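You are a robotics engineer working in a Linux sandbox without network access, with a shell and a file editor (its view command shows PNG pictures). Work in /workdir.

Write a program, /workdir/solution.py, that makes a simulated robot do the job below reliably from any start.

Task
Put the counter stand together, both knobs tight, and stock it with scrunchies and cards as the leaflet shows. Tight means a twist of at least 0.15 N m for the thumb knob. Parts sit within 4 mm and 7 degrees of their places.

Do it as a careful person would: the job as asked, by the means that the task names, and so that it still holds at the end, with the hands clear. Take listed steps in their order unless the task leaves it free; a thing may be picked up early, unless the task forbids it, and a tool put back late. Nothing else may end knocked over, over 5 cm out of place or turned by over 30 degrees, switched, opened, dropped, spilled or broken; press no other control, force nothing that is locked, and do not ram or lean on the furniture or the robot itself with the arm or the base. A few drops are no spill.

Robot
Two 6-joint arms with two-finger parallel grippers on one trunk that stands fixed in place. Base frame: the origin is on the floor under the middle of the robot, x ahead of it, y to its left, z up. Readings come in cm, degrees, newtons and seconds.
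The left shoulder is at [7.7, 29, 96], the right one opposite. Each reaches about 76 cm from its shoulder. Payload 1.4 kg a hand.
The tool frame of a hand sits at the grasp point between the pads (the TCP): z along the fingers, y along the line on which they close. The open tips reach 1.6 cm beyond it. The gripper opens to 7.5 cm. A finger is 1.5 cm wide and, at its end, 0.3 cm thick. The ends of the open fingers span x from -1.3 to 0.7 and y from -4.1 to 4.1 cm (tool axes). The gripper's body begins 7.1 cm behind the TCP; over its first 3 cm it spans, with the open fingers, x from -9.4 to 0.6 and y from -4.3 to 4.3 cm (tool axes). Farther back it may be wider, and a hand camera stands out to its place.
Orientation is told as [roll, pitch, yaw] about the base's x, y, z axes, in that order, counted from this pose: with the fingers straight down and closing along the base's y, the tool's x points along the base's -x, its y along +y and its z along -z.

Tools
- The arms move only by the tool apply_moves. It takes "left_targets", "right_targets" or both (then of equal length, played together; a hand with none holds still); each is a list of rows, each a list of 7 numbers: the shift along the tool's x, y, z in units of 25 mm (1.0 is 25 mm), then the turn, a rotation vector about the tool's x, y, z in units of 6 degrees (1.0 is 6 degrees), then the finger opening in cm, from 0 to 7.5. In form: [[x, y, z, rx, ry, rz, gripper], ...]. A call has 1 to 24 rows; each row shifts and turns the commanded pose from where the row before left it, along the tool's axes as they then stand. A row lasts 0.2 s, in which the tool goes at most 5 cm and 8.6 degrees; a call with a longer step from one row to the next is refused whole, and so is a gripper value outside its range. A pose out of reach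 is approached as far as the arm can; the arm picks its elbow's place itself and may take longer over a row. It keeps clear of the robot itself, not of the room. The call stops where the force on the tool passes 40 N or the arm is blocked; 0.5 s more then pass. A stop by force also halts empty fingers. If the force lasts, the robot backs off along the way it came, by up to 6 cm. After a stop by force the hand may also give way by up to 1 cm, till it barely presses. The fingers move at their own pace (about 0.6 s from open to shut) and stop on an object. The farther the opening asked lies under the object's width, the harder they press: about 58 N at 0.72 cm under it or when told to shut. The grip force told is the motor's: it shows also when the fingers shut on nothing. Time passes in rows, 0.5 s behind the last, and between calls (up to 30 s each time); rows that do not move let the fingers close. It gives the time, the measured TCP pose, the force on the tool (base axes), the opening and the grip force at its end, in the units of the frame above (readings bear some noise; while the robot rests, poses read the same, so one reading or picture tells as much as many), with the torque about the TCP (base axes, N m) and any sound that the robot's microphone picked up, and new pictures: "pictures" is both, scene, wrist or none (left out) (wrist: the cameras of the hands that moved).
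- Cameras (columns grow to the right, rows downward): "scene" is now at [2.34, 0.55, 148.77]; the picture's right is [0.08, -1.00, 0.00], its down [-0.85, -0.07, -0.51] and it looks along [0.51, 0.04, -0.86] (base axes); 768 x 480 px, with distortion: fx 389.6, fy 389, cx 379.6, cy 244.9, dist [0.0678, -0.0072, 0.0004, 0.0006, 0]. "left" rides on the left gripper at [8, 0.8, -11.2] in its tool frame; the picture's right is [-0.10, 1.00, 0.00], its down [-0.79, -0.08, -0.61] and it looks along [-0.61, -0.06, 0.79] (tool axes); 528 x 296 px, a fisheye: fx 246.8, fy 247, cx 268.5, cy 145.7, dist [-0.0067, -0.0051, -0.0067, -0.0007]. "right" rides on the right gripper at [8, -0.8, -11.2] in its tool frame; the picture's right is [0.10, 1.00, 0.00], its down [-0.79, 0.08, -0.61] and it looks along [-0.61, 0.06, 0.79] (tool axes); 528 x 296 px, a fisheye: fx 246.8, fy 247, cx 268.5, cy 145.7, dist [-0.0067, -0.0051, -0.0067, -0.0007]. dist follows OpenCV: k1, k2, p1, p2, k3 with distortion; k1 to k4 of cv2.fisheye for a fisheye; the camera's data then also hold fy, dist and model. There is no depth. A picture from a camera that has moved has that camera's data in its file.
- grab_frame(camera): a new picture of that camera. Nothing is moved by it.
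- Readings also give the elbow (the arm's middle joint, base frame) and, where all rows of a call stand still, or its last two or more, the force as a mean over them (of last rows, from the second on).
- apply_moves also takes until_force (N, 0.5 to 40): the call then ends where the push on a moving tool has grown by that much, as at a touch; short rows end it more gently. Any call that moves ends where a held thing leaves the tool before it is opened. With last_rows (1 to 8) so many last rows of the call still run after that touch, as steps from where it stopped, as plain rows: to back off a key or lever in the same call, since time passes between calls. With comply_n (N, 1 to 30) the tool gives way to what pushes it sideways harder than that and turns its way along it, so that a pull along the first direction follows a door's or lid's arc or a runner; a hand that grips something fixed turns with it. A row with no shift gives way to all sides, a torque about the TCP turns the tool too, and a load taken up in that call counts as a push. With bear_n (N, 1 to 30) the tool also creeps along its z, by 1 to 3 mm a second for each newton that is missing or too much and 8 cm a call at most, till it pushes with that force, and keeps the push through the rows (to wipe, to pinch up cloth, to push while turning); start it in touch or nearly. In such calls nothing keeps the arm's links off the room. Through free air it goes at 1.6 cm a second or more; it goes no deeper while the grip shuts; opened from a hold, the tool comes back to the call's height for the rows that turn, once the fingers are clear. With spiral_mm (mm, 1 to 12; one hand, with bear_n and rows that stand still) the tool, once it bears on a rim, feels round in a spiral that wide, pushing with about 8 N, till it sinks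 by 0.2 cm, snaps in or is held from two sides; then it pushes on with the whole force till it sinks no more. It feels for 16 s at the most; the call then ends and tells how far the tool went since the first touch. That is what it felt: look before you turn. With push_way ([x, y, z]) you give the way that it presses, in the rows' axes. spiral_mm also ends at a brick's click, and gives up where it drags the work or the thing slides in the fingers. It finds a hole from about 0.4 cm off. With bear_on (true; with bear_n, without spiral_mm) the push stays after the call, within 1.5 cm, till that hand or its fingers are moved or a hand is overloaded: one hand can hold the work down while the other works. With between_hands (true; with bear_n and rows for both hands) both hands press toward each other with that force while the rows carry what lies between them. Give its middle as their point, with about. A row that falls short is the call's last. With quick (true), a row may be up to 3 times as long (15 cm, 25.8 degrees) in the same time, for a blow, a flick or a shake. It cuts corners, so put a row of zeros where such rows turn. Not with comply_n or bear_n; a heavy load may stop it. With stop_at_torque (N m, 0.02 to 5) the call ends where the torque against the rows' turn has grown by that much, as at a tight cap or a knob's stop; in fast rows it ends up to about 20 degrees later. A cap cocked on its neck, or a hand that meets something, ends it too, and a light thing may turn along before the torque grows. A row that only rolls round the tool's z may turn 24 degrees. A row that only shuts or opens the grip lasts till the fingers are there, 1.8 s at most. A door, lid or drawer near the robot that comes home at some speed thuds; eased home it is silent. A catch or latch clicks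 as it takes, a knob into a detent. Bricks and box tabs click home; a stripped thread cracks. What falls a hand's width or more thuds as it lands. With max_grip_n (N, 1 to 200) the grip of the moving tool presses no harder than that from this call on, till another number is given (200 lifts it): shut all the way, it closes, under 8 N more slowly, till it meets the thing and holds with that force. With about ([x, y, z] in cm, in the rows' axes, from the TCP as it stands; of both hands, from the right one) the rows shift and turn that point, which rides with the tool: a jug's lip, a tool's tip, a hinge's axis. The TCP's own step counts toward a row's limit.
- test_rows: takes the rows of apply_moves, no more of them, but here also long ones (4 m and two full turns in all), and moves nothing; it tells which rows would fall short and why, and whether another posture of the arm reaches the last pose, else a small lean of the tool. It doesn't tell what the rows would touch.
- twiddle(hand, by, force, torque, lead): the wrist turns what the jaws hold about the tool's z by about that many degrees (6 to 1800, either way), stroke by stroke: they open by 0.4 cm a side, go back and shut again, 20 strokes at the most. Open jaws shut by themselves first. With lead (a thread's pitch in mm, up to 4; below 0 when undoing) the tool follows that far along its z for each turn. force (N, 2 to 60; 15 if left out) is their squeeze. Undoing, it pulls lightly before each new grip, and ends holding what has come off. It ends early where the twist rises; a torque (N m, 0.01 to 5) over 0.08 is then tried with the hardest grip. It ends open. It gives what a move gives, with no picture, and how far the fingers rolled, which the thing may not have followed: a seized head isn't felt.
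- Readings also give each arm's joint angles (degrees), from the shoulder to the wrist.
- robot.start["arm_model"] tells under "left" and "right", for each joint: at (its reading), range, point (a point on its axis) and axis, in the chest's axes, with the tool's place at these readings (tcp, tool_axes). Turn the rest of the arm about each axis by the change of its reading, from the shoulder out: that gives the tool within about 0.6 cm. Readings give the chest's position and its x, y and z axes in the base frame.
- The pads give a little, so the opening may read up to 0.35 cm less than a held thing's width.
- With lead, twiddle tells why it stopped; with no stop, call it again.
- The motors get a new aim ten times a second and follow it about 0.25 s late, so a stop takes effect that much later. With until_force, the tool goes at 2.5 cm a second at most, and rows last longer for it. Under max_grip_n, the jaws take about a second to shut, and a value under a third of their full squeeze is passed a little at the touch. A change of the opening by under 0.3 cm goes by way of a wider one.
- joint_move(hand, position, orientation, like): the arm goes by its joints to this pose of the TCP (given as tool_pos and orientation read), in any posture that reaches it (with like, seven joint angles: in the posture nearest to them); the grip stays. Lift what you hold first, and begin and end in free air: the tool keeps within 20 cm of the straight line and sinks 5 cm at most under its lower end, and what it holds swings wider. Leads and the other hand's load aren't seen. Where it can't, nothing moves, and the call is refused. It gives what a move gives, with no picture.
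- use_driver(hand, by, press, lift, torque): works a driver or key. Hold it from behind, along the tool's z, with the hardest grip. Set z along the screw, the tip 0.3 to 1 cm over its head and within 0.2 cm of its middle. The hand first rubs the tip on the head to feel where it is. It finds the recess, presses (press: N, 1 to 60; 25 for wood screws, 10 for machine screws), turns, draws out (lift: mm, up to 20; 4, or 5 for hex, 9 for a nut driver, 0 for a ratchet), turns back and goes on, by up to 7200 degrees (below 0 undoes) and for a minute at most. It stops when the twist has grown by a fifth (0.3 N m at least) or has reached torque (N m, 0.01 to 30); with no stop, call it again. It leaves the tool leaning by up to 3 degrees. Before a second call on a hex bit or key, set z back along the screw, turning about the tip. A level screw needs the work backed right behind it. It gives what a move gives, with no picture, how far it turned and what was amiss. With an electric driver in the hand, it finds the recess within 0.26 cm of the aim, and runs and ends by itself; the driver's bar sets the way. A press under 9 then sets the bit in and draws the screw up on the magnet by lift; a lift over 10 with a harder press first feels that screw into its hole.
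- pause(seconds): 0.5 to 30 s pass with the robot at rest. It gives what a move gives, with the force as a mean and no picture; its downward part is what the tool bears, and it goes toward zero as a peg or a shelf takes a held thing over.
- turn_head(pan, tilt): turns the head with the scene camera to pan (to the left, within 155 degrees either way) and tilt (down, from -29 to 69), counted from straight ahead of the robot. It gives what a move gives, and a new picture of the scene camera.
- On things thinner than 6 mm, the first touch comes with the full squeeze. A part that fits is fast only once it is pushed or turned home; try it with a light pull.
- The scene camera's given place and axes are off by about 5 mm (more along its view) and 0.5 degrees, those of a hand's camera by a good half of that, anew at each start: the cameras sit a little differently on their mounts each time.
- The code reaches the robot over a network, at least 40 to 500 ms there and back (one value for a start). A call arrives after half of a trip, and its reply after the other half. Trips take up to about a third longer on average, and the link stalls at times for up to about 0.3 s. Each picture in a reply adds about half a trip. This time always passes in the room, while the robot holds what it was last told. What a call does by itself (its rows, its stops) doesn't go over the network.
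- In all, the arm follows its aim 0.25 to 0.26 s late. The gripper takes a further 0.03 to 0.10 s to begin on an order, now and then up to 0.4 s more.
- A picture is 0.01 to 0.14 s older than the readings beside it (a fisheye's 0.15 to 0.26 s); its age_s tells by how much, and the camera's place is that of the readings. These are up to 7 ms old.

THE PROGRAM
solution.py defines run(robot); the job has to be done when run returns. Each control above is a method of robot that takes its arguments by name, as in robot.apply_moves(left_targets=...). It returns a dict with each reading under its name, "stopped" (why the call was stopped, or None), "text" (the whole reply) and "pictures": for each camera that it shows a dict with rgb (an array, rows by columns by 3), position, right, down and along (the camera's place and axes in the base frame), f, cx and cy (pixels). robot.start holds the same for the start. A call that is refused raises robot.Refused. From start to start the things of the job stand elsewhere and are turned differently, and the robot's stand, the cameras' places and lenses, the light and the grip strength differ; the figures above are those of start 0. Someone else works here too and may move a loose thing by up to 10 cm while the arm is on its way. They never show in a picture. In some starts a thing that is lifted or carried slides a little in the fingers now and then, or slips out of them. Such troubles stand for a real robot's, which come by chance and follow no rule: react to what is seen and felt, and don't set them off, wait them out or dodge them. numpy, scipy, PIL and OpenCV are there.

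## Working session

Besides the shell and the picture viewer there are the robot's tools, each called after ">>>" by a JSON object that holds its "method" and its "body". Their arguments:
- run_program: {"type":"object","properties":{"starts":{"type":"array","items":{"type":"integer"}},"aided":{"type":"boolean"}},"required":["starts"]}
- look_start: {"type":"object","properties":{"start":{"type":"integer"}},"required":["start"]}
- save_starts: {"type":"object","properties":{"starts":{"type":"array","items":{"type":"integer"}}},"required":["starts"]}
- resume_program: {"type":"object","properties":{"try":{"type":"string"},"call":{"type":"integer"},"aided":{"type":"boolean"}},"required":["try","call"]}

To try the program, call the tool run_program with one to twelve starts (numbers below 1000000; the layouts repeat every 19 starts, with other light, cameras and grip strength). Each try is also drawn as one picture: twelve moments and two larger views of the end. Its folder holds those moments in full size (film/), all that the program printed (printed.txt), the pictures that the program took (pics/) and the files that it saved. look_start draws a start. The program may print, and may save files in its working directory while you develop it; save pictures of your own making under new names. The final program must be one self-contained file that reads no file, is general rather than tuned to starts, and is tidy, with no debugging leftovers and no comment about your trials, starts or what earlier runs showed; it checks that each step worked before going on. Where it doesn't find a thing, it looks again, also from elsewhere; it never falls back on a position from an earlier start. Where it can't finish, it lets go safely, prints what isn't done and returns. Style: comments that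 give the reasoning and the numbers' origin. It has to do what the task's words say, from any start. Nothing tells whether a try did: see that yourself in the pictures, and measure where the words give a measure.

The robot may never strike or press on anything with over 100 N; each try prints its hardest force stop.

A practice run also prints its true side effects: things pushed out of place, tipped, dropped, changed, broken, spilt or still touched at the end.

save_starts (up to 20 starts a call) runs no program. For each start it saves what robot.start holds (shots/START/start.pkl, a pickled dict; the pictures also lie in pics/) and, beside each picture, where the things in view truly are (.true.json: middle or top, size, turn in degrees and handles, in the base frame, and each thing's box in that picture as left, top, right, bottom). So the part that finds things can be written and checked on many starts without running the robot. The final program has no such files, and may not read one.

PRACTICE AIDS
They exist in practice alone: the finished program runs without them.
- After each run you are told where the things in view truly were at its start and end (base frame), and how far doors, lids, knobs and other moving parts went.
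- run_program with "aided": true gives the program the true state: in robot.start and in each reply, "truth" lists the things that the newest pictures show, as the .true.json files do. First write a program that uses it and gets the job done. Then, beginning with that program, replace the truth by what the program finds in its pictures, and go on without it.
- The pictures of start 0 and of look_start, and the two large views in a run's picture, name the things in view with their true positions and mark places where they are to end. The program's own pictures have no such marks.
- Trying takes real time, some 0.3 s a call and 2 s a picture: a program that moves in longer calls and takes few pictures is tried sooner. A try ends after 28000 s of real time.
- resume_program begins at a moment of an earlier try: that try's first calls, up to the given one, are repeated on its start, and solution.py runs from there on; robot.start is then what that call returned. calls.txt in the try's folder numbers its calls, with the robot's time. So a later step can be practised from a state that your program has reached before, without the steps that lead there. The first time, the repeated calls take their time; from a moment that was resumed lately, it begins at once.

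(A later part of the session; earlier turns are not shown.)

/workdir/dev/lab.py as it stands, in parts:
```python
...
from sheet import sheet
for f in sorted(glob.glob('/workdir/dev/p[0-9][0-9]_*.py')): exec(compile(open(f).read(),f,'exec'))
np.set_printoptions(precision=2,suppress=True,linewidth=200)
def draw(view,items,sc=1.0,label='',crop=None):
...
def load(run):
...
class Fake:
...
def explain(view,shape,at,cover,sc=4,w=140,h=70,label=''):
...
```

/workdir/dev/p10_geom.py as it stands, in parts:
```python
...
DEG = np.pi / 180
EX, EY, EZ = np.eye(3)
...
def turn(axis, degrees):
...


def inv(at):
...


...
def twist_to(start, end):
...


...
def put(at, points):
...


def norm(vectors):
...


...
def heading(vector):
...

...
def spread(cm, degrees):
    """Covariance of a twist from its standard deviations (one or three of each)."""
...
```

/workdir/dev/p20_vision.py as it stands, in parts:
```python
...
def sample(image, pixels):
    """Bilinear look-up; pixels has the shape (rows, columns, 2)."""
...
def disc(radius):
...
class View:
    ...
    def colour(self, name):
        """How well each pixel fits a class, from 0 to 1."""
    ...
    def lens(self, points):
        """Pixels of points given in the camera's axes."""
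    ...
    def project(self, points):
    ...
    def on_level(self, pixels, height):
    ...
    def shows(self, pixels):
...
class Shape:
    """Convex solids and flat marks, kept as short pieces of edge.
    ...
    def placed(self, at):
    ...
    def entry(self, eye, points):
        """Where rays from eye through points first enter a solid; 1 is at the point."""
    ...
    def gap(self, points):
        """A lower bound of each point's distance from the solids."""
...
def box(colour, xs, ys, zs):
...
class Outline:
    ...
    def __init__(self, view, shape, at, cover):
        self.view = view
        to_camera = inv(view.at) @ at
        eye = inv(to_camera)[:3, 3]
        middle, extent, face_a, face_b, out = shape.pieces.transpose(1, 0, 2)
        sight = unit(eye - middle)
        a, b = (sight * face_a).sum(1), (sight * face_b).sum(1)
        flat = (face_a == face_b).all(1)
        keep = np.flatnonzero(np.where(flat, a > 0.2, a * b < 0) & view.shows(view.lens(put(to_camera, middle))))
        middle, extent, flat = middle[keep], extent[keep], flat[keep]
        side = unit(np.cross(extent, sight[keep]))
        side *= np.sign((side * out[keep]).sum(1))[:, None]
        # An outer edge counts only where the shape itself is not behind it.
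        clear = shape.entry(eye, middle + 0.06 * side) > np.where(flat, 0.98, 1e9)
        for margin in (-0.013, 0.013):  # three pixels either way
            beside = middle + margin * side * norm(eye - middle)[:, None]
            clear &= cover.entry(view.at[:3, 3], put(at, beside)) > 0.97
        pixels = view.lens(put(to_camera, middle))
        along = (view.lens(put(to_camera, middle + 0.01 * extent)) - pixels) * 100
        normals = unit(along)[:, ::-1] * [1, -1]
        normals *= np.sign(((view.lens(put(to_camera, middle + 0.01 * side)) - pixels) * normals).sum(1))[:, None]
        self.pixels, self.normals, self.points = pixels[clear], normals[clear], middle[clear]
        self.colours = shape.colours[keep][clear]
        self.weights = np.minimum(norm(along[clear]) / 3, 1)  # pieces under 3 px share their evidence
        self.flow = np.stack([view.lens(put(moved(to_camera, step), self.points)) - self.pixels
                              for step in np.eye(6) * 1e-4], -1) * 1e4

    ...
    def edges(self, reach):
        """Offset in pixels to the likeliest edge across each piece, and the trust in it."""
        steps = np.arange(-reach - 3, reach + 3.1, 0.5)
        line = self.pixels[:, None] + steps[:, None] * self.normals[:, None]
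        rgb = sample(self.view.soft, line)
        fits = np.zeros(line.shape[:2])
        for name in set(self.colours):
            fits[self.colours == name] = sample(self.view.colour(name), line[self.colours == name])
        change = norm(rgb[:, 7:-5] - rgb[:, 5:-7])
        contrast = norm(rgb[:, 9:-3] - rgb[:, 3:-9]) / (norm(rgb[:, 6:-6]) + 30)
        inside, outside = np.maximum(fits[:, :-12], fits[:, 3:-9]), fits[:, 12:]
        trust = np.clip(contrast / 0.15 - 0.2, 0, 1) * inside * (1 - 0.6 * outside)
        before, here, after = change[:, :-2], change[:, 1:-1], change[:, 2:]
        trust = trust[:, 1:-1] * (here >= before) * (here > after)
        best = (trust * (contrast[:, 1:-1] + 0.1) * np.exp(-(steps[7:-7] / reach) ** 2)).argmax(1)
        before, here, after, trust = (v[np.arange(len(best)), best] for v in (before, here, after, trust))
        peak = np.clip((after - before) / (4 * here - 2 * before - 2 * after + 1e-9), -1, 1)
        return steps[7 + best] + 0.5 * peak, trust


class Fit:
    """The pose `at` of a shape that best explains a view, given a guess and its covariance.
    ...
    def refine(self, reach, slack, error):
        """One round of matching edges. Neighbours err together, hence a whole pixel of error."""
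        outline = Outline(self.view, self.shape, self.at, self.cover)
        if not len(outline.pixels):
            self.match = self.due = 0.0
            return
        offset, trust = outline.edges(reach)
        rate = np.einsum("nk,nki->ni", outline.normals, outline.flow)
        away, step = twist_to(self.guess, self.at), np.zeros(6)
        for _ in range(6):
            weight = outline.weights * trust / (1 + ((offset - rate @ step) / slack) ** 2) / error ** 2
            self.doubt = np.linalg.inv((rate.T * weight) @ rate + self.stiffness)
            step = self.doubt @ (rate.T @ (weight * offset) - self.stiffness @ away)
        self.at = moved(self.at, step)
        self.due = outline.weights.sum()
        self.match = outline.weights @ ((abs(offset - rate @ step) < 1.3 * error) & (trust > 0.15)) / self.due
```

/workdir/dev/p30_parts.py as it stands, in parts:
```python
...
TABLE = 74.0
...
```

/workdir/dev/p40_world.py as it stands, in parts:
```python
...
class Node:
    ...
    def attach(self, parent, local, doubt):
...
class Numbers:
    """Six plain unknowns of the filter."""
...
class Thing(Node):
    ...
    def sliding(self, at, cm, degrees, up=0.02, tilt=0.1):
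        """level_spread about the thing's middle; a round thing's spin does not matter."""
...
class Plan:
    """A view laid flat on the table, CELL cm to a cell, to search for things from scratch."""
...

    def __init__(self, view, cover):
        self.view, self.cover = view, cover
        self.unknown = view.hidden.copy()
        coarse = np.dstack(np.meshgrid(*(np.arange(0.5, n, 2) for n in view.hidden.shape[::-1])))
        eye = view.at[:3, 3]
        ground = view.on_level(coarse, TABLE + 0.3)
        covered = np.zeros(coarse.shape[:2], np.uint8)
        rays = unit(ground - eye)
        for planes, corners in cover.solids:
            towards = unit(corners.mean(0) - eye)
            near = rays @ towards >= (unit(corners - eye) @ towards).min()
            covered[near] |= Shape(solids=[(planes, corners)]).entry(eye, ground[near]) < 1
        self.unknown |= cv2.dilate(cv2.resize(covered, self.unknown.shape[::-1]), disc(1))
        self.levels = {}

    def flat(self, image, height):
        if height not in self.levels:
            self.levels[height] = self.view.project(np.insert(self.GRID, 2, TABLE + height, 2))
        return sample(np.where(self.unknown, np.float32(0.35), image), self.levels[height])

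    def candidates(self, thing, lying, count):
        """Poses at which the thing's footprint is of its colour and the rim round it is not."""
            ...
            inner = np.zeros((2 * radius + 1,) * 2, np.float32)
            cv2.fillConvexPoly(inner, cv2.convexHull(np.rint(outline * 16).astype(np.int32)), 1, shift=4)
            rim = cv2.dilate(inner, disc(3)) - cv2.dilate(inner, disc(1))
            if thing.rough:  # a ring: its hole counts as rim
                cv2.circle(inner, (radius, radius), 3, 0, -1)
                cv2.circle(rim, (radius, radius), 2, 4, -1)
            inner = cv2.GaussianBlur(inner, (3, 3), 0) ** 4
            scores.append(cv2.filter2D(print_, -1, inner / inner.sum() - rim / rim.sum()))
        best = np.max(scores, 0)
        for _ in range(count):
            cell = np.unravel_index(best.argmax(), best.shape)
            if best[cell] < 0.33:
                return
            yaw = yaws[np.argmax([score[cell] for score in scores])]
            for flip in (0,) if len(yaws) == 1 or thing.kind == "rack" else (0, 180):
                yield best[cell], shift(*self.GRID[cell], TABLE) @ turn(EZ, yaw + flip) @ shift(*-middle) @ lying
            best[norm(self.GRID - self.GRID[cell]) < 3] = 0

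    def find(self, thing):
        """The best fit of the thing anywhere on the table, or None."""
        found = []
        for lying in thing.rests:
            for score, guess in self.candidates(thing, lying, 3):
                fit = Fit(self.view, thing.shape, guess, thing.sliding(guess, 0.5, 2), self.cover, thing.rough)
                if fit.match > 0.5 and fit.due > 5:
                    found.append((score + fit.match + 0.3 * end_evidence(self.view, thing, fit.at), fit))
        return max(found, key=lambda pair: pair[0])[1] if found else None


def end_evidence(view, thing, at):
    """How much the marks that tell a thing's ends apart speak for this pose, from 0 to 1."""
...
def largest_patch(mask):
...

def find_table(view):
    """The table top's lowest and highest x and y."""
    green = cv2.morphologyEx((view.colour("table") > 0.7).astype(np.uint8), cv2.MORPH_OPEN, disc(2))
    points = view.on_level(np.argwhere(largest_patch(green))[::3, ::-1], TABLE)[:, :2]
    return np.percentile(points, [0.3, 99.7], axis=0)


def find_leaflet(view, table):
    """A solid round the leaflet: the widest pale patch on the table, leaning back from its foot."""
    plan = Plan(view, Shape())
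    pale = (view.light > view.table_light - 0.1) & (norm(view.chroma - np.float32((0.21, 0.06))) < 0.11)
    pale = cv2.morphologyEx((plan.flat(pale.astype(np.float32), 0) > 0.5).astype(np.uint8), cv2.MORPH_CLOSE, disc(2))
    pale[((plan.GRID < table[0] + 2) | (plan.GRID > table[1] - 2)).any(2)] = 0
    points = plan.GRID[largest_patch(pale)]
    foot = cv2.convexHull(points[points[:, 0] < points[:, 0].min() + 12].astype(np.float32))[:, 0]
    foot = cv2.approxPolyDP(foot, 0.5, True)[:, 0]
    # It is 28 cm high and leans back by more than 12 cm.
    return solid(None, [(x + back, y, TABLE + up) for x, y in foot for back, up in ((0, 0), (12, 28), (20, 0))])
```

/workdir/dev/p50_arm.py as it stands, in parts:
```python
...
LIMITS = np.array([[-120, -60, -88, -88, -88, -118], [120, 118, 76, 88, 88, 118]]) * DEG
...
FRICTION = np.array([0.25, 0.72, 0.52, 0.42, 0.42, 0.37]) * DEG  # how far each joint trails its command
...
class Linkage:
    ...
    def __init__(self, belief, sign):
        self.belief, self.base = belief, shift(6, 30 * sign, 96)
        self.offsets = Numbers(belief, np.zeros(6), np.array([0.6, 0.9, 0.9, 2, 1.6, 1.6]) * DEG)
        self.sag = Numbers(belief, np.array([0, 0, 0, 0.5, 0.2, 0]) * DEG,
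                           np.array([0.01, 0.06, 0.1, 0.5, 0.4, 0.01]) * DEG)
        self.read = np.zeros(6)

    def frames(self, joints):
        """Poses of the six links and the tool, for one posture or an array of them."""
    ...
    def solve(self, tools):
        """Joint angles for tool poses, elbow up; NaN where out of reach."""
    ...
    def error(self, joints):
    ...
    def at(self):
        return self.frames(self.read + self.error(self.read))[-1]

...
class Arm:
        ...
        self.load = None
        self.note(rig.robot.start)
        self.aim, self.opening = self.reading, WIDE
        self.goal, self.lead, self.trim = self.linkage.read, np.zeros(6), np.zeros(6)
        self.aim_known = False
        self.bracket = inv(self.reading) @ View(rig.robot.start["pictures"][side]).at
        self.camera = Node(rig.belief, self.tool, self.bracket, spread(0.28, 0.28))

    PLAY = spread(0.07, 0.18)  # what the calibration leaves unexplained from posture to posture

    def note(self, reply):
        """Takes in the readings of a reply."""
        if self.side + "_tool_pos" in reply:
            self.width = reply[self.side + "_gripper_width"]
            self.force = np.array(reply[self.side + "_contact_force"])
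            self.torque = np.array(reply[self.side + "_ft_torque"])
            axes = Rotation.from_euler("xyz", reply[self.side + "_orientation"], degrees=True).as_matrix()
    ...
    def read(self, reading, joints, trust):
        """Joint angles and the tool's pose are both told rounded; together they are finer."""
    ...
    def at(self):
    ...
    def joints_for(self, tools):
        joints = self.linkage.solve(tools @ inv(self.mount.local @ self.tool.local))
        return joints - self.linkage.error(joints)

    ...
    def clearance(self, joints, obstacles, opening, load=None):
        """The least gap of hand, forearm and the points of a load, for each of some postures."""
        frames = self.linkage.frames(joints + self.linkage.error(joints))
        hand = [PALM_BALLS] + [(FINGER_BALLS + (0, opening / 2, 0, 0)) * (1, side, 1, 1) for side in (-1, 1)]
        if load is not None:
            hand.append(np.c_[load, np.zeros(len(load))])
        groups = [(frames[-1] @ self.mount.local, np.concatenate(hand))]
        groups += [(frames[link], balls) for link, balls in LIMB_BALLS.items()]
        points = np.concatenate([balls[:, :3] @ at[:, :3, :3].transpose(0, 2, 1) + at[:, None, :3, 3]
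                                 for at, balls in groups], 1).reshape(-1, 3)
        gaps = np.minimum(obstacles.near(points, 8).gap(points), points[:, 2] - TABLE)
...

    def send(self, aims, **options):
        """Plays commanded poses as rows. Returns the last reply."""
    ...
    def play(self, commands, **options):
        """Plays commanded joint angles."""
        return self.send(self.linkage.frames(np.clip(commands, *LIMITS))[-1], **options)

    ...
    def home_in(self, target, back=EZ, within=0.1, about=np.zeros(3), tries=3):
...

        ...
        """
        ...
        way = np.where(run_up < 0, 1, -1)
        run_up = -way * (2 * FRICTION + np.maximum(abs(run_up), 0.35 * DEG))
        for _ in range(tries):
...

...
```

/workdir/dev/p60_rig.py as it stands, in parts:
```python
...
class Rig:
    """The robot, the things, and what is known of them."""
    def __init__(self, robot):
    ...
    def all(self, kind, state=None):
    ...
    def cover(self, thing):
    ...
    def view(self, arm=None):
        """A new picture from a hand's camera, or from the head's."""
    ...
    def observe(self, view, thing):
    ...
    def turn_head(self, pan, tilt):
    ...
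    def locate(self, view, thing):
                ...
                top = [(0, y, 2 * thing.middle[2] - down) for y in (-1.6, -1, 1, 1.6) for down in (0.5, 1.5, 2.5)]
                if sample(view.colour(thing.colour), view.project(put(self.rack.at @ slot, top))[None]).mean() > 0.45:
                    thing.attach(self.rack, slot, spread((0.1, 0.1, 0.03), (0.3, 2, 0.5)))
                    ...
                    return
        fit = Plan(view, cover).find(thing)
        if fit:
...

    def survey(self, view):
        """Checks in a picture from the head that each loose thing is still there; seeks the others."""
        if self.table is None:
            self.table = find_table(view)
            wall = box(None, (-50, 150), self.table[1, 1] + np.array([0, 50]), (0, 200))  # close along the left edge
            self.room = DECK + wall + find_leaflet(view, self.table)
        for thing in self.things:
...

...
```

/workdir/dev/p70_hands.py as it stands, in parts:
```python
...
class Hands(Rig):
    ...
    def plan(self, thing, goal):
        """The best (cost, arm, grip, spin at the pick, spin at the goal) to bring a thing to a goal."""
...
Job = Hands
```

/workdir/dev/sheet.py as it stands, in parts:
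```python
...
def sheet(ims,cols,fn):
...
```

```bash
cd /workdir/dev; cat > ed.py <<'EOF'
import glob
def sub(old,new,count=1):
    hits=[f for f in sorted(glob.glob('/workdir/dev/p[0-9][0-9]_*.py')) if old in open(f).read()]
    assert len(hits)==1 and (count==0 or open(hits[0]).read().count(old)==count),(hits,old[:80])
    s=open(hits[0]).read(); open(hits[0],'w').write(s.replace(old,new))
def func(name,new,cls=None):
    """replaces a def or class (by name) with new text"""
    import ast
    hits=[]
    for f in sorted(glob.glob('/workdir/dev/p[0-9][0-9]_*.py')):
        t=ast.parse(open(f).read())
        for top in t.body:
            for n in [top]+(top.body if isinstance(top,ast.ClassDef) else []):
                if getattr(n,'name',None)==name and (cls is None or getattr(top,'name',None)==cls): hits.append((f,min([n.lineno]+[d.lineno for d in n.decorator_list]),n.end_lineno))
    assert len(hits)==1,(name,hits)
    f,a,b=hits[0]; L=open(f).read().split('\n')
    L[a-1:b+(new=='')]=new.strip('\n').split('\n') if new else []; open(f,'w').write('\n'.join(L))
EOF
python3 - <<'EOF'
from ed import *
sub('''        self.offsets = Numbers(belief, np.zeros(6), np.array([0.6, 0.9, 0.9, 2, 1.6, 1.6]) * DEG)
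        self.sag = Numbers(belief, np.array([0, 0, 0, 0.5, 0.2, 0]) * DEG,
                           np.array([0.01, 0.06, 0.1, 0.5, 0.4, 0.01]) * DEG)
        self.read = np.zeros(6)''','''        self.lean = self.base @ turn(EY, -0.9) @ inv(self.base)
        self.offsets = Numbers(belief, np.array([0, 0.4, 0, 0.5, 0, 0]) * DEG,
                               np.array([0.75, 0.5, 0.9, 3.2, 1.7, 1.8]) * DEG)
        self.sag = Numbers(belief, np.array([0, 0.04, 0, 0.4, 0.75, 0]) * DEG,
                           np.array([0.01, 0.02, 0.12, 0.2, 0.2, 0.01]) * DEG)
        self.read, self.slack = np.zeros(6), np.zeros(6)''')
sub('return self.frames(self.read + self.error(self.read))[-1]','return self.lean @ self.frames(self.read + self.error(self.read) + self.slack)[-1]')
sub('self.linkage.solve(tools @ inv(self.mount.local','self.linkage.solve(inv(self.linkage.lean) @ tools @ inv(self.mount.local')
sub('frames = self.linkage.frames(joints + self.linkage.error(joints))','frames = self.linkage.lean @ self.linkage.frames(joints + self.linkage.error(joints))')
sub('''DROOP =''','''BACKLASH = np.array([0.16, 0.05, 0.01, 0.04, 0.05, 0.03]) * DEG  # and how far the link trails the reading
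DROOP =''')
sub('''        return self.send(self.linkage.frames(np.clip(commands, *LIMITS))[-1], **options)''','''        joints = self.linkage.read
        for command in commands:
            step = np.clip(joints, command - FRICTION, command + FRICTION) - joints
            joints, self.linkage.slack = joints + step, np.clip(self.linkage.slack - step, -BACKLASH, BACKLASH)
        return self.send(self.linkage.frames(np.clip(commands, *LIMITS))[-1], **options)''')
sub('''        run_up = -way * (2''','''        goal = goal + way * BACKLASH
        run_up = -way * (2''')
sub('spread(0.07, 0.18)','spread(0.07, 0.16)')
# neutral pieces
sub('''        return steps[7 + best] + 0.5 * peak, trust''','''        blended = np.minimum(inside, outside)[:, inside.shape[1] // 2] > 0.3
        return steps[7 + best] + 0.5 * peak, trust, blended''')
sub('"""Offset in pixels to the likeliest edge across each piece, and the trust in it."""','"""Per piece: pixels to the likeliest edge, the trust in it, and whether both sides have its colour."""')
sub('offset, trust = outline.edges(reach)','offset, trust, blended = outline.edges(reach)')
sub('''        self.due = outline.weights.sum()
        self.match = outline.weights @ ((abs(offset - rate @ step) < 1.3 * error) & (trust > 0.15)) / self.due''','''        found = (abs(offset - rate @ step) < 1.3 * error) & (trust > 0.15)
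        self.due = outline.weights @ np.where(blended & ~found, 0.25, 1)
        self.match = outline.weights @ found / self.due''')
sub('''        return sample(np.where(self.unknown, np.float32(0.35), image), self.levels[height])''','''        # The top of a tall thing may show in front of a thing that is already known.
        unsure = np.maximum(0.35, 0.8 * image * (height > 3))
        return sample(np.where(self.unknown, unsure, image), self.levels[height])''')
EOF
cat >> lab.py <<'EOF'
def pics(run):
    d=glob.glob(f'/workdir/runs/{run}')[0]; L=load(run)[0]
    nums=sorted({int(f.split('/')[-1].split('_')[0]) for f in glob.glob(d+'/pics/*.png')})
    ent=[e[0] for e in L if isinstance(e[3],dict) and e[3].get('pictures')]
    fn=dict(zip(ent[::-1],nums[::-1]))
    for n,name,k,o in L:
        if isinstance(o,dict):
            if o.get('pictures'): o={**o,'pictures':{c:{**p,'rgb':cv2.imread(f'{d}/pics/{fn[n]:03d}_{c}.png')[:,:,::-1]} for c,p in o['pictures'].items()}}
            yield n,name,k,o
EOF
cat > t_survey.py <<'EOF'
exec(open('/workdir/dev/lab.py').read())
from multiprocessing import Pool
def one(run):
    it=pics(run); f=Fake(); f.start=next(it)[3]; r=Rig(f); t0=time.time()
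    for n,name,k,o in it:
        for a in r.arms: a.note(o)
        if name=='turn_head': break
    f.turn_head=lambda **k:o
    v=r.turn_head(0,0); r.survey(v)
    print(run,round(time.time()-t0,1),[str(t) for t in r.things if t.state=='lost'],' '.join(f"{t.kind[:2]}{r.observe(v,t).match*10:.0f}{'L'*(t.kind in('post','knob') and t.at[2,2]<.5)}" for t in r.things if t.state!='lost'))
    return draw(v,[(t.shape,t.at,(255,0,0)) for t in r.things if t.state!='lost'],1.0,run,crop=((384,215),520,280))
if __name__=='__main__':
    runs=[d.split('/')[-1] for p in sys.argv[1:] for d in sorted(glob.glob('/workdir/runs/'+p))]
    with Pool(2) as p: sheet(p.map(one,runs),3,'/tmp/s.png')
EOF
export OMP_NUM_THREADS=1; python3 t_survey.py '013_*' '006_*' '005_start1'
```

```text
multiprocessing.pool.RemoteTraceback: 
"""
Traceback (most recent call last):
  File "/workdir/dev/t_survey.py", line 10, in one
    print(run,round(time.time()-t0,1),[str(t) for t in r.things if t.state=='lost'],' '.join(f"{t.kind[:2]}{r.observe(v,t).match*10:.0f}{'L'*(t.kind in('post','knob') and t.at[2,2]<.5)}" for t in r.things if t.state!='lost'))
                                                                                    ~~~~~~~~^^^^^^^^^^^^^^^^^^^^^^^^^^^^^^^^^^^^^^^^^^^^^^^^^^^^^^^^^^^^^^^^^^^^^^^^^^^^^^^^^^^^^^^^^^^^^^^^^^^^^^^^^^^^^^^^^^^^^^^^^^^^^^^^^^^^
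  File "/workdir/dev/t_survey.py", line 10, in <genexpr>
    print(run,round(time.time()-t0,1),[str(t) for t in r.things if t.state=='lost'],' '.join(f"{t.kind[:2]}{r.observe(v,t).match*10:.0f}{'L'*(t.kind in('post','knob') and t.at[2,2]<.5)}" for t in r.things if t.state!='lost'))
                                                                                                                                         ~~~^^~~~~~~~~~~~~~~~~~~~~~~~~~~~~~~~~~~~~~~~~~~
TypeError: can't multiply sequence by non-int of type 'numpy.bool'
"""

The above exception was the direct cause of the following exception:

Traceback (most recent call last):
  File "/workdir/dev/t_survey.py", line 14, in <module>
    with Pool(2) as p: sheet(p.map(one,runs),3,'/tmp/s.png')
                             ~~~~~^^^^^^^^^^
TypeError: can't multiply sequence by non-int of type 'numpy.bool'
```

```bash
cd /workdir/dev; sed -i "s/'L'\*(t.kind/'L'*int(t.kind/" t_survey.py; export OMP_NUM_THREADS=1; python3 t_survey.py '013_*' '006_*' '005_start1' 2>&1 | cut -c1-220 | tail -20
```

```text
013_start0 4.2 [] pl10 ra7 he6 ca6 ca6 ca6 ca6 ra6 up8 up8 sc10 sc10 sc10 sc10 sc10 sc10 kn9 kn8 po10 po10
013_start12 4.6 ['red card', 'blue card'] pl9 ra9 he8 ca7 ca7 ra6 up8 up6 sc10 sc10 sc10 sc10 sc10 sc10 kn10L kn7 po10 po10
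013_start7 4.2 [] pl9 ra8 he7 ca6 ca7 ca7 ca6 ra8 up10 up10 sc10 sc10 sc10 sc10 sc10 sc10 kn9 kn8 po10 po10
006_start0 4.4 [] pl10 ra7 he6 ca6 ca7 ca6 ca6 ra6 up9 up7 sc10 sc10 sc10 sc10 sc10 sc10 kn8 kn8 po10 po9
006_start3 4.3 [] pl9 ra10 he6 ca6 ca6 ca7 ca6 ra7 up6 up6 sc10 sc10 sc10 sc10 sc10 sc10 kn9 kn9 po10 po9
006_start6 4.5 ['red card', 'white rail'] pl9 ra8 he4 ca7 ca7 ca6 up6 up8 sc10 sc10 sc10 sc10 sc10 sc10 kn9 kn9 po9 po10
013_start14 4.2 ['white rail'] pl9 ra9 he6 ca6 ca7 ca7 ca7 up8 up6 sc10 sc10 sc10 sc10 sc10 sc10 kn9 kn9 po10 po10
013_start15 4.1 [] pl9 ra10 he8 ca7 ca5 ca6 ca7 ra6 up7 up6 sc10 sc10 sc10 sc10 sc10 sc10 kn9 kn7 po10 po10
013_start16 4.2 [] pl9 ra9 he7 ca7 ca7 ca6 ca7 ra8 up10 up8 sc10 sc10 sc10 sc10 sc10 sc10 kn10 kn9 po10 po9
013_start17 4.3 [] pl9 ra9 he7 ca6 ca6 ca6 ca6 ra5 up10 up6 sc10 sc10 sc10 sc10 sc10 sc10 kn8L kn7 po10 po8
006_start10 4.1 [] pl10 ra10 he9 ca7 ca7 ca7 ca7 ra6 up6 up7 sc10 sc10 sc10 sc10 sc10 sc10 kn10L kn8L po10 po10
006_start12 4.7 ['red card', 'blue card'] pl9 ra9 he8 ca6 ca7 ra6 up8 up6 sc10 sc10 sc10 sc10 sc10 sc10 kn10L kn7L po10 po10
006_start9 4.0 [] pl9 ra9 he9 ca7 ca7 ca7 ca6 ra7 up6 up6 sc10 sc10 sc10 sc10 sc10 sc10 kn10 kn7 po10 po10
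005_start1 3.8 [] pl9 ra10 he8 ca7 ca6 ca6 ca8 ra6 up8 up8 sc10 sc10 sc10 sc10 sc10 sc10 kn8 kn8 po10 po10
```

```bash
cd /workdir/dev; cat > /tmp/a.py <<'EOF'
exec(open('/workdir/dev/lab.py').read())
ims=[]
for run,names in (('006_start12',('rack','rail','upright')),('006_start6',('header','card')),('013_start17',('rail',))):
    it=pics(run); f=Fake(); f.start=next(it)[3]; r=Rig(f)
    for n,name,k,o in it:
        for a in r.arms: a.note(o)
        if name=='turn_head': break
    f.turn_head=lambda **k:o
    v=r.turn_head(0,0); r.survey(v)
    for nm in names:
        t=r.all(nm)[-1]; ims.append(explain(v,t.shape,t.at,r.cover(t),3.5,150,100,run[4:]+nm))
sheet(ims,3,'/tmp/s.png')
EOF
python3 /tmp/a.py
```

```text
(no output)
```

View /tmp/s.png

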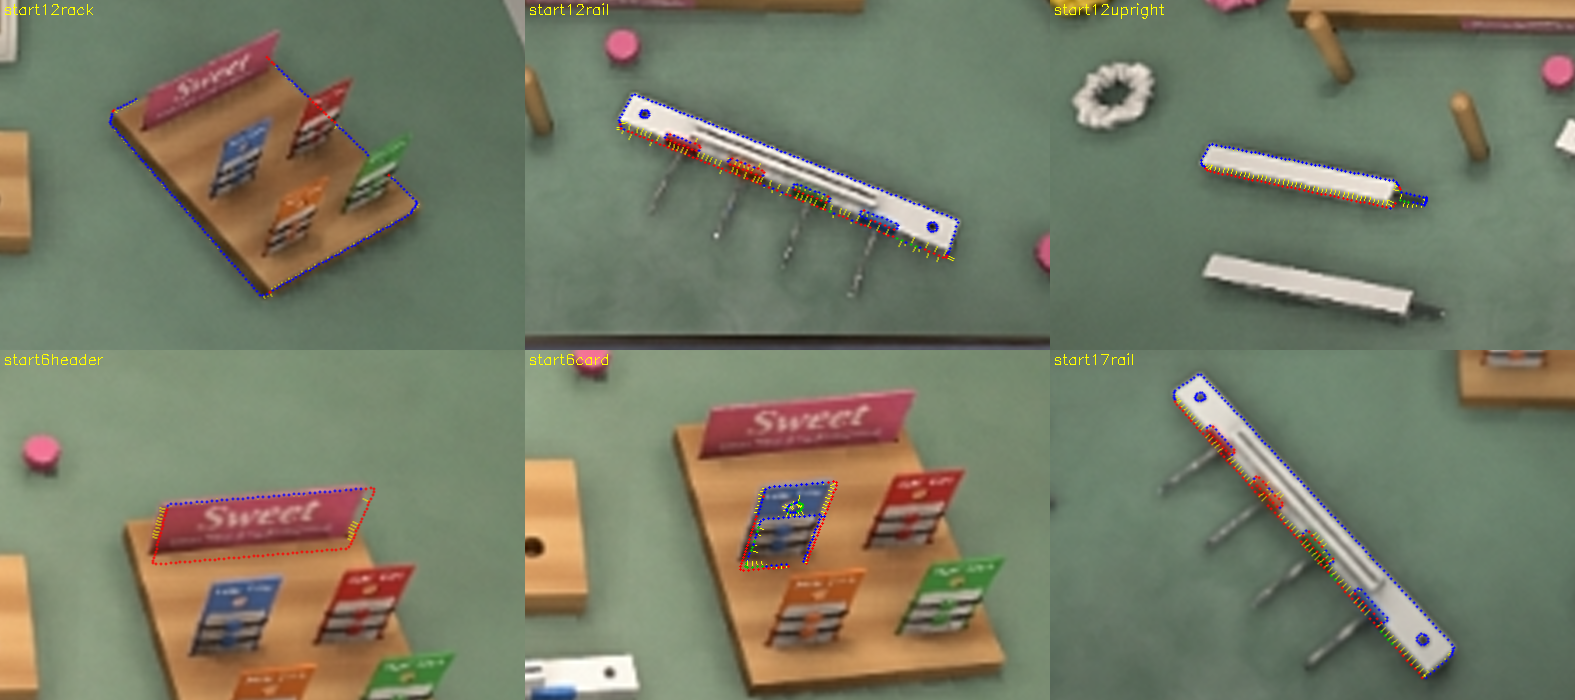

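```bash
cd /workdir/dev; python3 - <<'EOF'
from ed import *
sub('''        keep = np.flatnonzero(np.where(flat, a > 0.2, a * b < 0) & view.shows(view.lens(put(to_camera, middle))))
        middle, extent, flat = middle[keep], extent[keep], flat[keep]
''','''        # Light comes from above: a bar's top shows against its own dim sides, and a side
        # that is only a few pixels high does not show at all.
        bar = np.isin(shape.colours, ("white", "wood")) & (abs((face_a * face_b).sum(1)) < 0.1)
        brighter = (face_a - face_b) @ at[2, :3]
        crease = bar & (a > 0) & (b > 0) & (abs(brighter) > 0.7)
        sliver = bar & (np.where((a > b)[:, None], face_a, face_b) @ at[2, :3] < 0.3) & (abs(brighter) > 0.7)
        sliver &= np.maximum(a, b) * view.focal[0] < 3.5 * norm(eye - middle)
        out = np.where(crease[:, None], (face_b - face_a) * brighter[:, None], out)
        keep = np.where(flat, a > 0.2, (a * b < 0) & ~sliver | crease)
        keep = np.flatnonzero(keep & view.shows(view.lens(put(to_camera, middle))))
        middle, extent, flat = middle[keep], extent[keep], (flat | crease)[keep]
''')
sub('''        for margin in (-0.013, 0.013):''','''        clear &= cover.entry(view.at[:3, 3], put(at, middle)) > 1 - 0.3 / norm(eye - middle)
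        for margin in (-0.013, 0.013):''')
sub('''        for lying in thing.rests:
''','''        for rank, lying in enumerate(thing.rests):
''')
sub('score + fit.match + 0.3 * end_evidence(self.view, thing, fit.at), fit','score + fit.match + 0.3 * (end_evidence(self.view, thing, fit.at) - rank), fit')
sub('.mean() > 0.45:','.mean() > 0.3:')
import json,glob,collections
S=collections.defaultdict(collections.Counter)
for f in glob.glob('/workdir/shots/*/pics/000_scene.true.json'):
    j=json.load(open(f)); j=j['things'] if isinstance(j,dict) else j
    for t in j: S[t['name']][str(t.get('size'))]+=1
for k,v in S.items(): print(k,v.most_common(4))
EOF
export OMP_NUM_THREADS=1; python3 t_survey.py '013_*' '006_*' '005_start1' 2>&1 | cut -c1-220 | tail -20
```

```text
stand plinth [('[42.0, 11.0, 2.6]', 19)]
stand upright [('[1.6, 1.6, 17.2]', 38)]
scrunchie post [('[1.6, 1.6, 8.8]', 38)]
hook rail [('[26.2, 7.8, 2.7]', 19)]
header card [('[14.0, 0.2, 6.0]', 19)]
hang card [('[4.4, 0.8, 8.5]', 76)]
stand scrunchie [('[5.9, 5.6, 1.4]', 95)]
013_start14 5.0 ['white rail'] pl10 ra9 he10 ca7 ca8 ca8 ca7 up10 up10 sc10 sc10 sc10 sc10 sc10 sc10 kn9 kn9 po10 po10
013_start15 4.7 [] pl10 ra9 he9 ca6 ca6 ca5 ca6 ra8 up10 up10 sc10 sc10 sc10 sc10 sc10 sc10 kn9 kn7 po9 po9
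013_start7 4.5 [] pl10 ra9 he10 ca7 ca8 ca7 ca7 ra8 up10 up8 sc10 sc10 sc10 sc10 sc10 sc10 kn9 kn8 po10 po10
006_start0 4.7 ['red card'] pl10 ra8 he9 ca8 ca7 ca6 ra7 up7 up8 sc10 sc10 sc10 sc10 sc10 sc10 kn8 kn8 po10 po10
006_start3 4.3 [] pl10 ra10 he10 ca7 ca8 ca8 ca7 ra8 up10 up10 sc10 sc10 sc10 sc10 sc10 sc10 kn9 kn9 po10 po9
006_start6 4.6 ['red card', 'white rail'] pl10 ra8 he9 ca7 ca7 ca6 up10 up8 sc10 sc10 sc10 sc10 sc10 sc10 kn9 kn9 po10 po9
013_start0 5.0 ['red card'] pl10 ra8 he9 ca8 ca7 ca6 ra7 up10 up7 sc10 sc10 sc10 sc10 sc10 sc10 kn8 kn7 po10 po10
013_start12 4.5 [] pl10 ra10 he9 ca6 ca8 ca7 ca6 ra8 up10 up10 sc10 sc10 sc10 sc10 sc10 sc10 kn8 kn6 po10 po10
013_start16 4.4 [] pl10 ra9 he3 ca7 ca7 ca6 ca6 ra8 up10 up10 sc10 sc10 sc10 sc10 sc10 sc10 kn10 kn9 po9 po9
013_start17 4.4 [] pl10 ra9 he9 ca7 ca7 ca7 ca6 ra8 up10 up10 sc10 sc10 sc10 sc10 sc10 sc10 kn7 kn6 po9 po8
006_start10 4.1 ['white rail'] pl10 ra10 he9 ca7 ca8 ca8 ca8 up10 up10 sc10 sc10 sc10 sc10 sc10 sc10 kn7 kn8 po10 po10
006_start12 4.4 ['blue card'] pl10 ra8 he7 ca5 ca6 ca6 ra8 up10 up10 sc10 sc10 sc10 sc10 sc10 sc10 kn8 kn6 po10 po10
006_start9 4.1 [] pl10 ra10 he10 ca7 ca7 ca8 ca7 ra8 up10 up10 sc10 sc10 sc10 sc10 sc10 sc10 kn10 kn7 po10 po10
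005_start1 4.2 [] pl10 ra9 he9 ca6 ca7 ca6 ca6 ra6 up9 up8 sc10 sc10 sc10 sc10 sc10 sc10 kn9 kn8 po10 po10
```

```bash
cd /workdir/dev; cat >> lab.py <<'EOF'
def surveyed(run):
    it=pics(run); f=Fake(); f.start=next(it)[3]; r=Job(f)
    for n,name,k,o in it:
        for a in r.arms: a.note(o)
        if name=='turn_head': break
    f.turn_head=lambda **k:o
    v=r.turn_head(0,0); r.survey(v); return r,v
EOF
cat > /tmp/a.py <<'EOF'
exec(open('/workdir/dev/lab.py').read())
ims=[]
for run in ('006_start6','013_start14','006_start10'):
    r,v=surveyed(run); t=r.all('rail')[0]; P=Plan(v,r.cover(t)); F=[]
    for s,g in P.candidates(t,t.rests[0],3):
        f=Fit(v,t.shape,g,t.sliding(g,.5,2),P.cover); F.append(f); print(run,round(s,2),g[:2,3],round(heading(g[:,0])),round(f.match,2),twist_to(g,f.at),end_evidence(v,t,f.at))
    f=max(F,key=lambda f:f.match); ims.append(explain(v,t.shape,f.at,r.cover(t),3.5,150,100))
    t.attach(None,f.at,t.sliding(f.at,1,2)); f=r.observe(v,t); print(f.match,f.surprise)
    t=r.rack; ims.append(explain(v,t.shape,t.at,r.cover(t),3.5,150,100))
sheet(ims,3,'/tmp/s.png')
EOF
python3 /tmp/a.py
```

```text
006_start6 0.5 [ 61.6 -56.8] -90 0.36 [-1.16 -0.57 -0.    0.   -0.   -0.  ] 0.0
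006_start6 0.5 [ 61.6 -56.8] 90 0.36 [ 1.16  0.55 -0.   -0.    0.   -0.  ] 0.0
006_start6 0.46 [ 64.8 -56.8] -90 0.38 [-1.15 -0.19 -0.    0.   -0.   -0.  ] 0.0
006_start6 0.46 [ 64.8 -56.8] 90 0.38 [ 1.15  0.12 -0.   -0.    0.   -0.  ] 0.0
006_start6 0.45 [ 74.4 -56.8] -90 0.36 [-1.11 -0.09 -0.    0.   -0.   -0.  ] 0.0
006_start6 0.45 [ 74.4 -56.8] 90 0.37 [ 1.11  0.09 -0.   -0.    0.   -0.  ] 0.0
0.40999691958737033 0.5295476131709578
013_start14 0.8 [33.2 -5.6] 15 0.54 [-0.54  0.11 -0.    0.   -0.    0.04] 0.0
013_start14 0.8 [33.2 -5.6] -165 0.55 [ 0.6  -0.08 -0.   -0.    0.   -0.06] 0.115908034
013_start14 0.67 [34.  -9.2] 15 0.5 [-0.84  0.02 -0.    0.   -0.   -0.01] 0.0
013_start14 0.67 [34.  -9.2] -165 0.49 [ 0.84 -0.03 -0.   -0.    0.   -0.01] 0.0
013_start14 0.61 [32.4 -2.4] 15 0.51 [-0.98 -0.03 -0.    0.   -0.   -0.01] 0.0
013_start14 0.61 [32.4 -2.4] -165 0.51 [ 0.98  0.03 -0.   -0.    0.   -0.01] 0.0
0.5556890856753604 0.045258807331441456
006_start10 0.66 [22.  52.8] -5 0.4 [ 0.65 -0.04  0.   -0.    0.    0.05] 0.0
006_start10 0.66 [22.  52.8] 175 0.29 [-0.65  0.04  0.    0.   -0.    0.05] 0.0
006_start10 0.6 [21.6 49.6] -5 0.42 [ 0.98 -0.11  0.   -0.    0.    0.06] 0.0
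006_start10 0.6 [21.6 49.6] 175 0.35 [-0.96  0.1   0.    0.   -0.    0.05] 0.0
006_start10 0.6 [44.8 -5.2] 0 0.85 [-0.45  0.02 -0.   -0.   -0.    0.02] 0.4450857
006_start10 0.6 [44.8 -5.2] 180 0.73 [ 0.42 -0.01 -0.    0.    0.    0.02] 0.0
0.8652977877327728 0.008497063657576803
```

View /tmp/s.png

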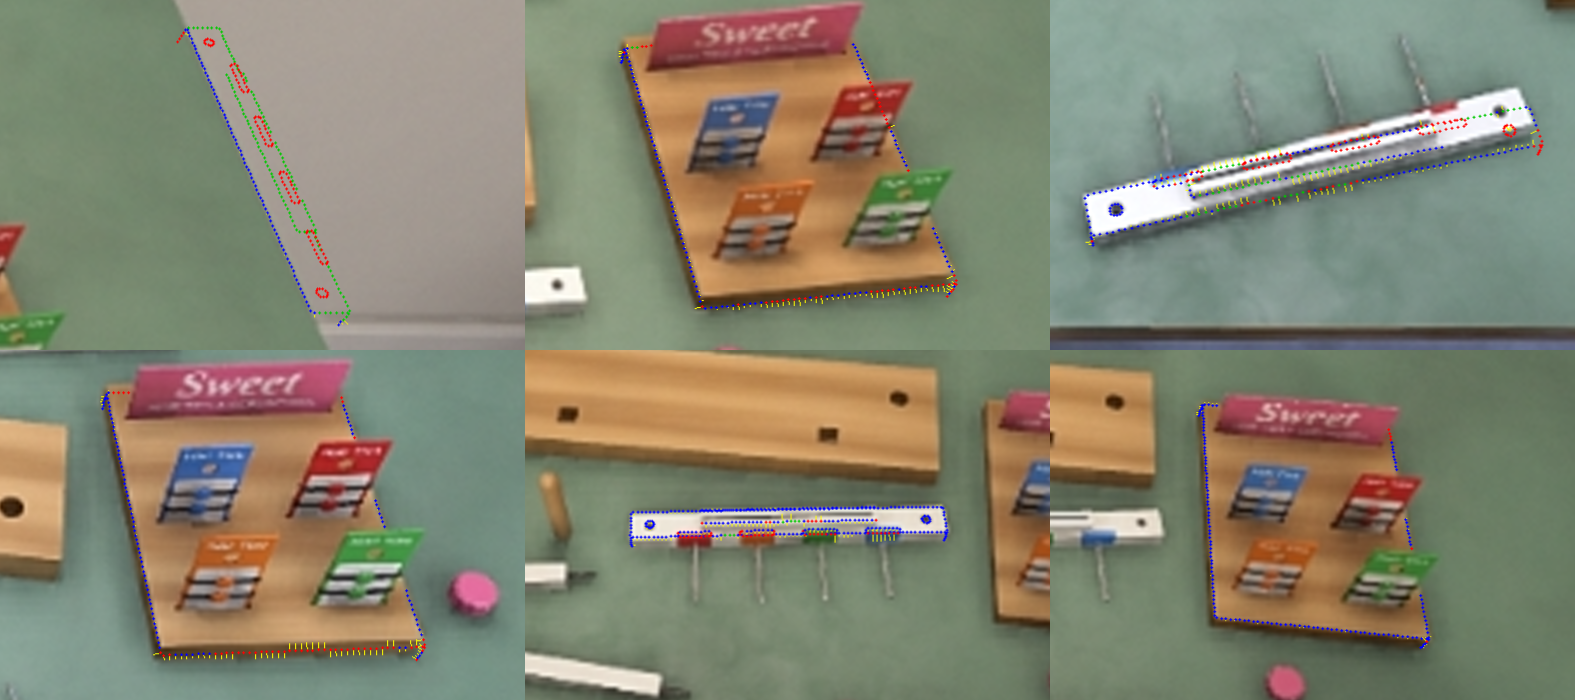

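```bash
cd /workdir/dev; python3 - <<'EOF'
from ed import *
sub('''        # Light comes from above: a bar's top shows against its own dim sides, and a side
        # that is only a few pixels high does not show at all.
        bar = np.isin(shape.colours, ("white", "wood")) & (abs((face_a * face_b).sum(1)) < 0.1)
        brighter = (face_a - face_b) @ at[2, :3]
        crease = bar & (a > 0) & (b > 0) & (abs(brighter) > 0.7)
        sliver = bar & (np.where((a > b)[:, None], face_a, face_b) @ at[2, :3] < 0.3) & (abs(brighter) > 0.7)
        sliver &= np.maximum(a, b) * view.focal[0] < 3.5 * norm(eye - middle)
''','''        # Light comes from above: a bar's top shows against its own dim sides, and a white
        # side that is only a few pixels high takes on the colour of the table.
        brighter = (face_a - face_b) @ at[2, :3]
        lit = np.isin(shape.colours, ("white", "wood")) & (abs((face_a * face_b).sum(1)) < 0.1) & (abs(brighter) > 0.7)
        crease = lit & (a > 0) & (b > 0)
        sliver = lit & (shape.colours == "white") & (np.where((a > b)[:, None], face_a, face_b) @ at[2, :3] < 0.3)
        sliver &= np.maximum(a, b) * view.focal[0] < 3.5 * norm(eye - middle)
''')
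func('find_table','''
def find_table(view):
    """The space over the table top, and the wall that runs close along its left edge."""
    green = cv2.morphologyEx((view.colour("table") > 0.7).astype(np.uint8), cv2.MORPH_OPEN, disc(2))
    points = view.on_level(np.argwhere(largest_patch(green))[::3, ::-1], TABLE)
    bounds = {yaw: np.percentile(put(turn(EZ, -yaw), points), [0.2, 99.8], axis=0).T for yaw in range(-12, 13)}
    yaw = min(bounds, key=lambda yaw: np.ptp(bounds[yaw][0]))
    xs, ys, _ = bounds[yaw]
    return [box(None, *sides, (0, 200)).placed(turn(EZ, yaw)) for sides in ((xs, ys), ((-50, 150), (ys[1], 200)))]
''')
sub('''    plan = Plan(view, Shape())''','''    plan = Plan(view, Shape(), table)''')
sub('''    pale[((plan.GRID < table[0] + 2) | (plan.GRID > table[1] - 2)).any(2)] = 0
    points = plan.GRID[largest_patch(pale)]''','''    points = plan.GRID[largest_patch(pale * plan.on_table)]''')
sub('''    def __init__(self, view, cover):
        self.view, self.cover = view, cover
''','''    def __init__(self, view, cover, table):
        self.view, self.cover = view, cover
        self.on_table = table.gap(np.insert(self.GRID, 2, TABLE, 2).reshape(-1, 3)).reshape(self.GRID.shape[:2]) < -1.5
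''')
sub('best = np.max(scores, 0)','best = np.max(scores, 0) * self.on_table')
sub('best[norm(self.GRID - self.GRID[cell]) < 3] = 0','best[norm(self.GRID - self.GRID[cell]) < max(3, radius * self.CELL / 2)] = 0')
sub('Plan(view, cover).find','Plan(view, cover, self.table).find')
sub('''            self.table = find_table(view)
            wall = box(None, (-50, 150), self.table[1, 1] + np.array([0, 50]), (0, 200))  # close along the left edge
''','''            self.table, wall = find_table(view)
''')
EOF
sed -i 's/print(run,round/print(run,r.table.corners()[::2,:2].round().ravel(),round/' t_survey.py
export OMP_NUM_THREADS=1; python3 t_survey.py '013_*' '006_*' '005_start1' 2>&1 | sed 's/ sc10//g' | cut -c1-220 | tail -20
```

```text
013_start14 [ 25. -60.  25.  70.  93. -60.  93.  70.] 4.6 ['white rail'] pl9 ra10 he10 ca7 ca8 ca8 ca7 up10 up10 kn9 kn9 po10 po9
013_start15 [ 30. -55.  30.  75.  98. -55.  98.  75.] 4.4 [] pl9 ra10 he10 ca7 ca7 ca7 ca7 ra8 up10 up10 kn9 kn8 po10 po10
013_start7 [ 30. -65.  30.  65.  99. -65.  99.  65.] 4.7 [] pl9 ra10 he10 ca7 ca8 ca7 ca7 ra8 up8 up10 kn9 kn8 po9 po10
006_start0 [ 30. -70.  30.  61.  99. -70.  99.  61.] 4.6 [] pl10 ra10 he10 ca7 ca8 ca8 ca7 ra7 up10 up8 kn8 kn8 po10 po9
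006_start3 [ 25. -61.  25.  70.  95. -61.  95.  70.] 4.3 [] pl9 ra9 he10 ca7 ca8 ca8 ca7 ra8 up10 up10 kn9 kn9 po10 po9
006_start6 [ 25. -56.  25.  76.  94. -56.  94.  76.] 4.3 ['white rail'] pl9 ra10 he9 ca7 ca8 ca8 ca7 up10 up9 kn9 kn9 po9 po10
013_start0 [ 30. -70.  30.  61.  99. -70.  99.  61.] 4.0 [] pl10 ra10 he9 ca7 ca8 ca8 ca7 ra7 up10 up7 kn8 kn8 po10 po9
013_start12 [ 24. -55.  24.  74.  91. -55.  91.  74.] 3.8 [] pl9 ra8 he9 ca6 ca8 ca7 ca6 ra8 up10 up10 kn8 kn6 po10 po10
013_start16 [ 28. -70.  31.  62.  98. -71. 100.  61.] 3.8 [] pl9 ra9 he10 ca8 ca8 ca7 ca8 ra8 up10 up10 kn10 kn8 po9 po9
013_start17 [ 25. -51.  25.  80.  95. -51.  95.  80.] 4.0 [] pl9 ra10 he9 ca7 ca8 ca8 ca7 ra8 up10 up10 kn7 kn7 po10 po8
006_start10 [ 25. -62.  25.  71.  95. -62.  95.  71.] 3.9 [] pl10 ra9 he9 ca7 ca8 ca8 ca8 ra9 up10 up10 kn7 kn8 po10 po10
006_start12 [ 24. -55.  24.  74.  91. -55.  91.  74.] 5.0 [] pl9 ra8 he9 ca6 ca7 ca7 ca6 ra8 up10 up10 kn8 kn6 po10 po10
006_start9 [ 30. -59.  30.  70.  98. -59.  98.  70.] 4.9 [] pl9 ra9 he10 ca7 ca8 ca8 ca7 ra8 up10 up10 kn10 kn7 po10 po10
005_start1 [ 30. -61.  30.  71.  99. -61.  99.  71.] 4.5 [] pl9 ra10 he10 ca8 ca7 ca7 ca8 ra6 up9 up8 kn8 kn8 po10 po10
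```

```bash
cd /workdir/dev; cat > /tmp/a.py <<'EOF'
exec(open('/workdir/dev/lab.py').read())
for run in ('006_start6','013_start14','005_start1'):
    r,v=surveyed(run); t=r.all('rail')[0]
    for u in r.things[8:]: u.state='lost'
    P=Plan(v,r.cover(t),r.table); F=[]
    for s,g in P.candidates(t,t.rests[0],3):
        f=Fit(v,t.shape,g,t.sliding(g,.5,2),P.cover); F.append(f); print(run,round(s,2),g[:2,3],round(heading(g[:,0])),round(f.match,2),twist_to(g,f.at)[[0,1,5]],round(end_evidence(v,t,f.at),2))
    print([ (u['centre'],u['yaw']) for u in load(run)[0][0][3]['truth'] if 'rail' in u['name']])
EOF
python3 /tmp/a.py
```

```text
006_start6 0.52 [32.4 31.6] -15 0.43 [-0.52 -0.18  0.  ] 0.0
006_start6 0.52 [32.4 31.6] 165 0.41 [0.53 0.02 0.  ] 0.0
006_start6 0.51 [30.4 24.4] -15 0.42 [-0.44 -0.38 -0.  ] 0.0
006_start6 0.51 [30.4 24.4] 165 0.42 [ 0.45  0.37 -0.  ] 0.0
006_start6 0.41 [39.2 24.8] 5 0.37 [-0.67 -0.4   0.  ] 0.0
006_start6 0.41 [39.2 24.8] -175 0.27 [0.44 0.4  0.03] 0.0
[([39.3, -1.0, 75.3], -85.0)]
013_start14 0.79 [33.2 -6. ] 15 0.6 [-0.91  0.33 -0.01] 0.0
013_start14 0.79 [33.2 -6. ] -165 0.55 [ 0.38 -0.32 -0.05] 0.25
013_start14 0.55 [ 35.2 -13.2] 15 0.43 [-1.03  0.19 -0.01] 0.0
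013_start14 0.55 [ 35.2 -13.2] -165 0.44 [ 1.03 -0.11 -0.01] 0.0
013_start14 0.55 [37.6 23.2] 5 0.34 [-0.5   0.31 -0.  ] 0.0
013_start14 0.55 [37.6 23.2] -175 0.36 [ 0.5   0.05 -0.  ] 0.0
[([36.1, -5.2, 75.3], 105.0)]
005_start1 0.51 [45.2 -0.4] 85 0.75 [-0.77  1.05  0.05] 0.41
005_start1 0.51 [45.2 -0.4] -95 0.65 [ 0.77 -1.05  0.05] 0.0
005_start1 0.37 [44.  20.8] 0 0.29 [-0.4  0.  -0. ] 0.0
005_start1 0.37 [44.  20.8] 180 0.32 [ 0.6  -0.    0.03] 0.0
005_start1 0.36 [37.6 -0.4] -90 0.41 [ 0.41  0.05 -0.04] 0.0
005_start1 0.36 [37.6 -0.4] 90 0.41 [-0.41 -0.03 -0.04] 0.0
[([43.7, -4.3, 75.3], -2.0)]
```

```bash
cd /workdir/dev; cat > /tmp/a.py <<'EOF'
exec(open('/workdir/dev/lab.py').read())
ims=[]
for run in ('006_start6','013_start14','005_start1'):
    r,v=surveyed(run); c=[u['centre'] for u in load(run)[0][0][3]['truth'] if 'rail' in u['name']][0]; p=v.project(c)
    for im in (v.rgb[:,:,::-1],np.dstack([v.colour('white')*255]*3)): ims.append(cv2.resize(cv2.getRectSubPix(im.astype(np.uint8),(160,70),tuple(map(float,p))),None,fx=3,fy=3))
    s=np.s_[int(p[1])-35:int(p[1])+35,int(p[0])-80:int(p[0])+80]; m=v.soft[s].min(2)>np.percentile(v.soft[s].min(2),95); print(np.median(v.soft[s][m],0),np.median(v.chroma[s][m],0))
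sheet(ims[::2]+ims[1::2],3,'/tmp/s.png')
EOF
python3 /tmp/a.py
```

```text
[242.84 240.72 231.38] [0.14 0.16]
[243.72 244.3  250.26] [0.2 0.1]
[249.89 247.45 243.7 ] [0.15 0.15]
```

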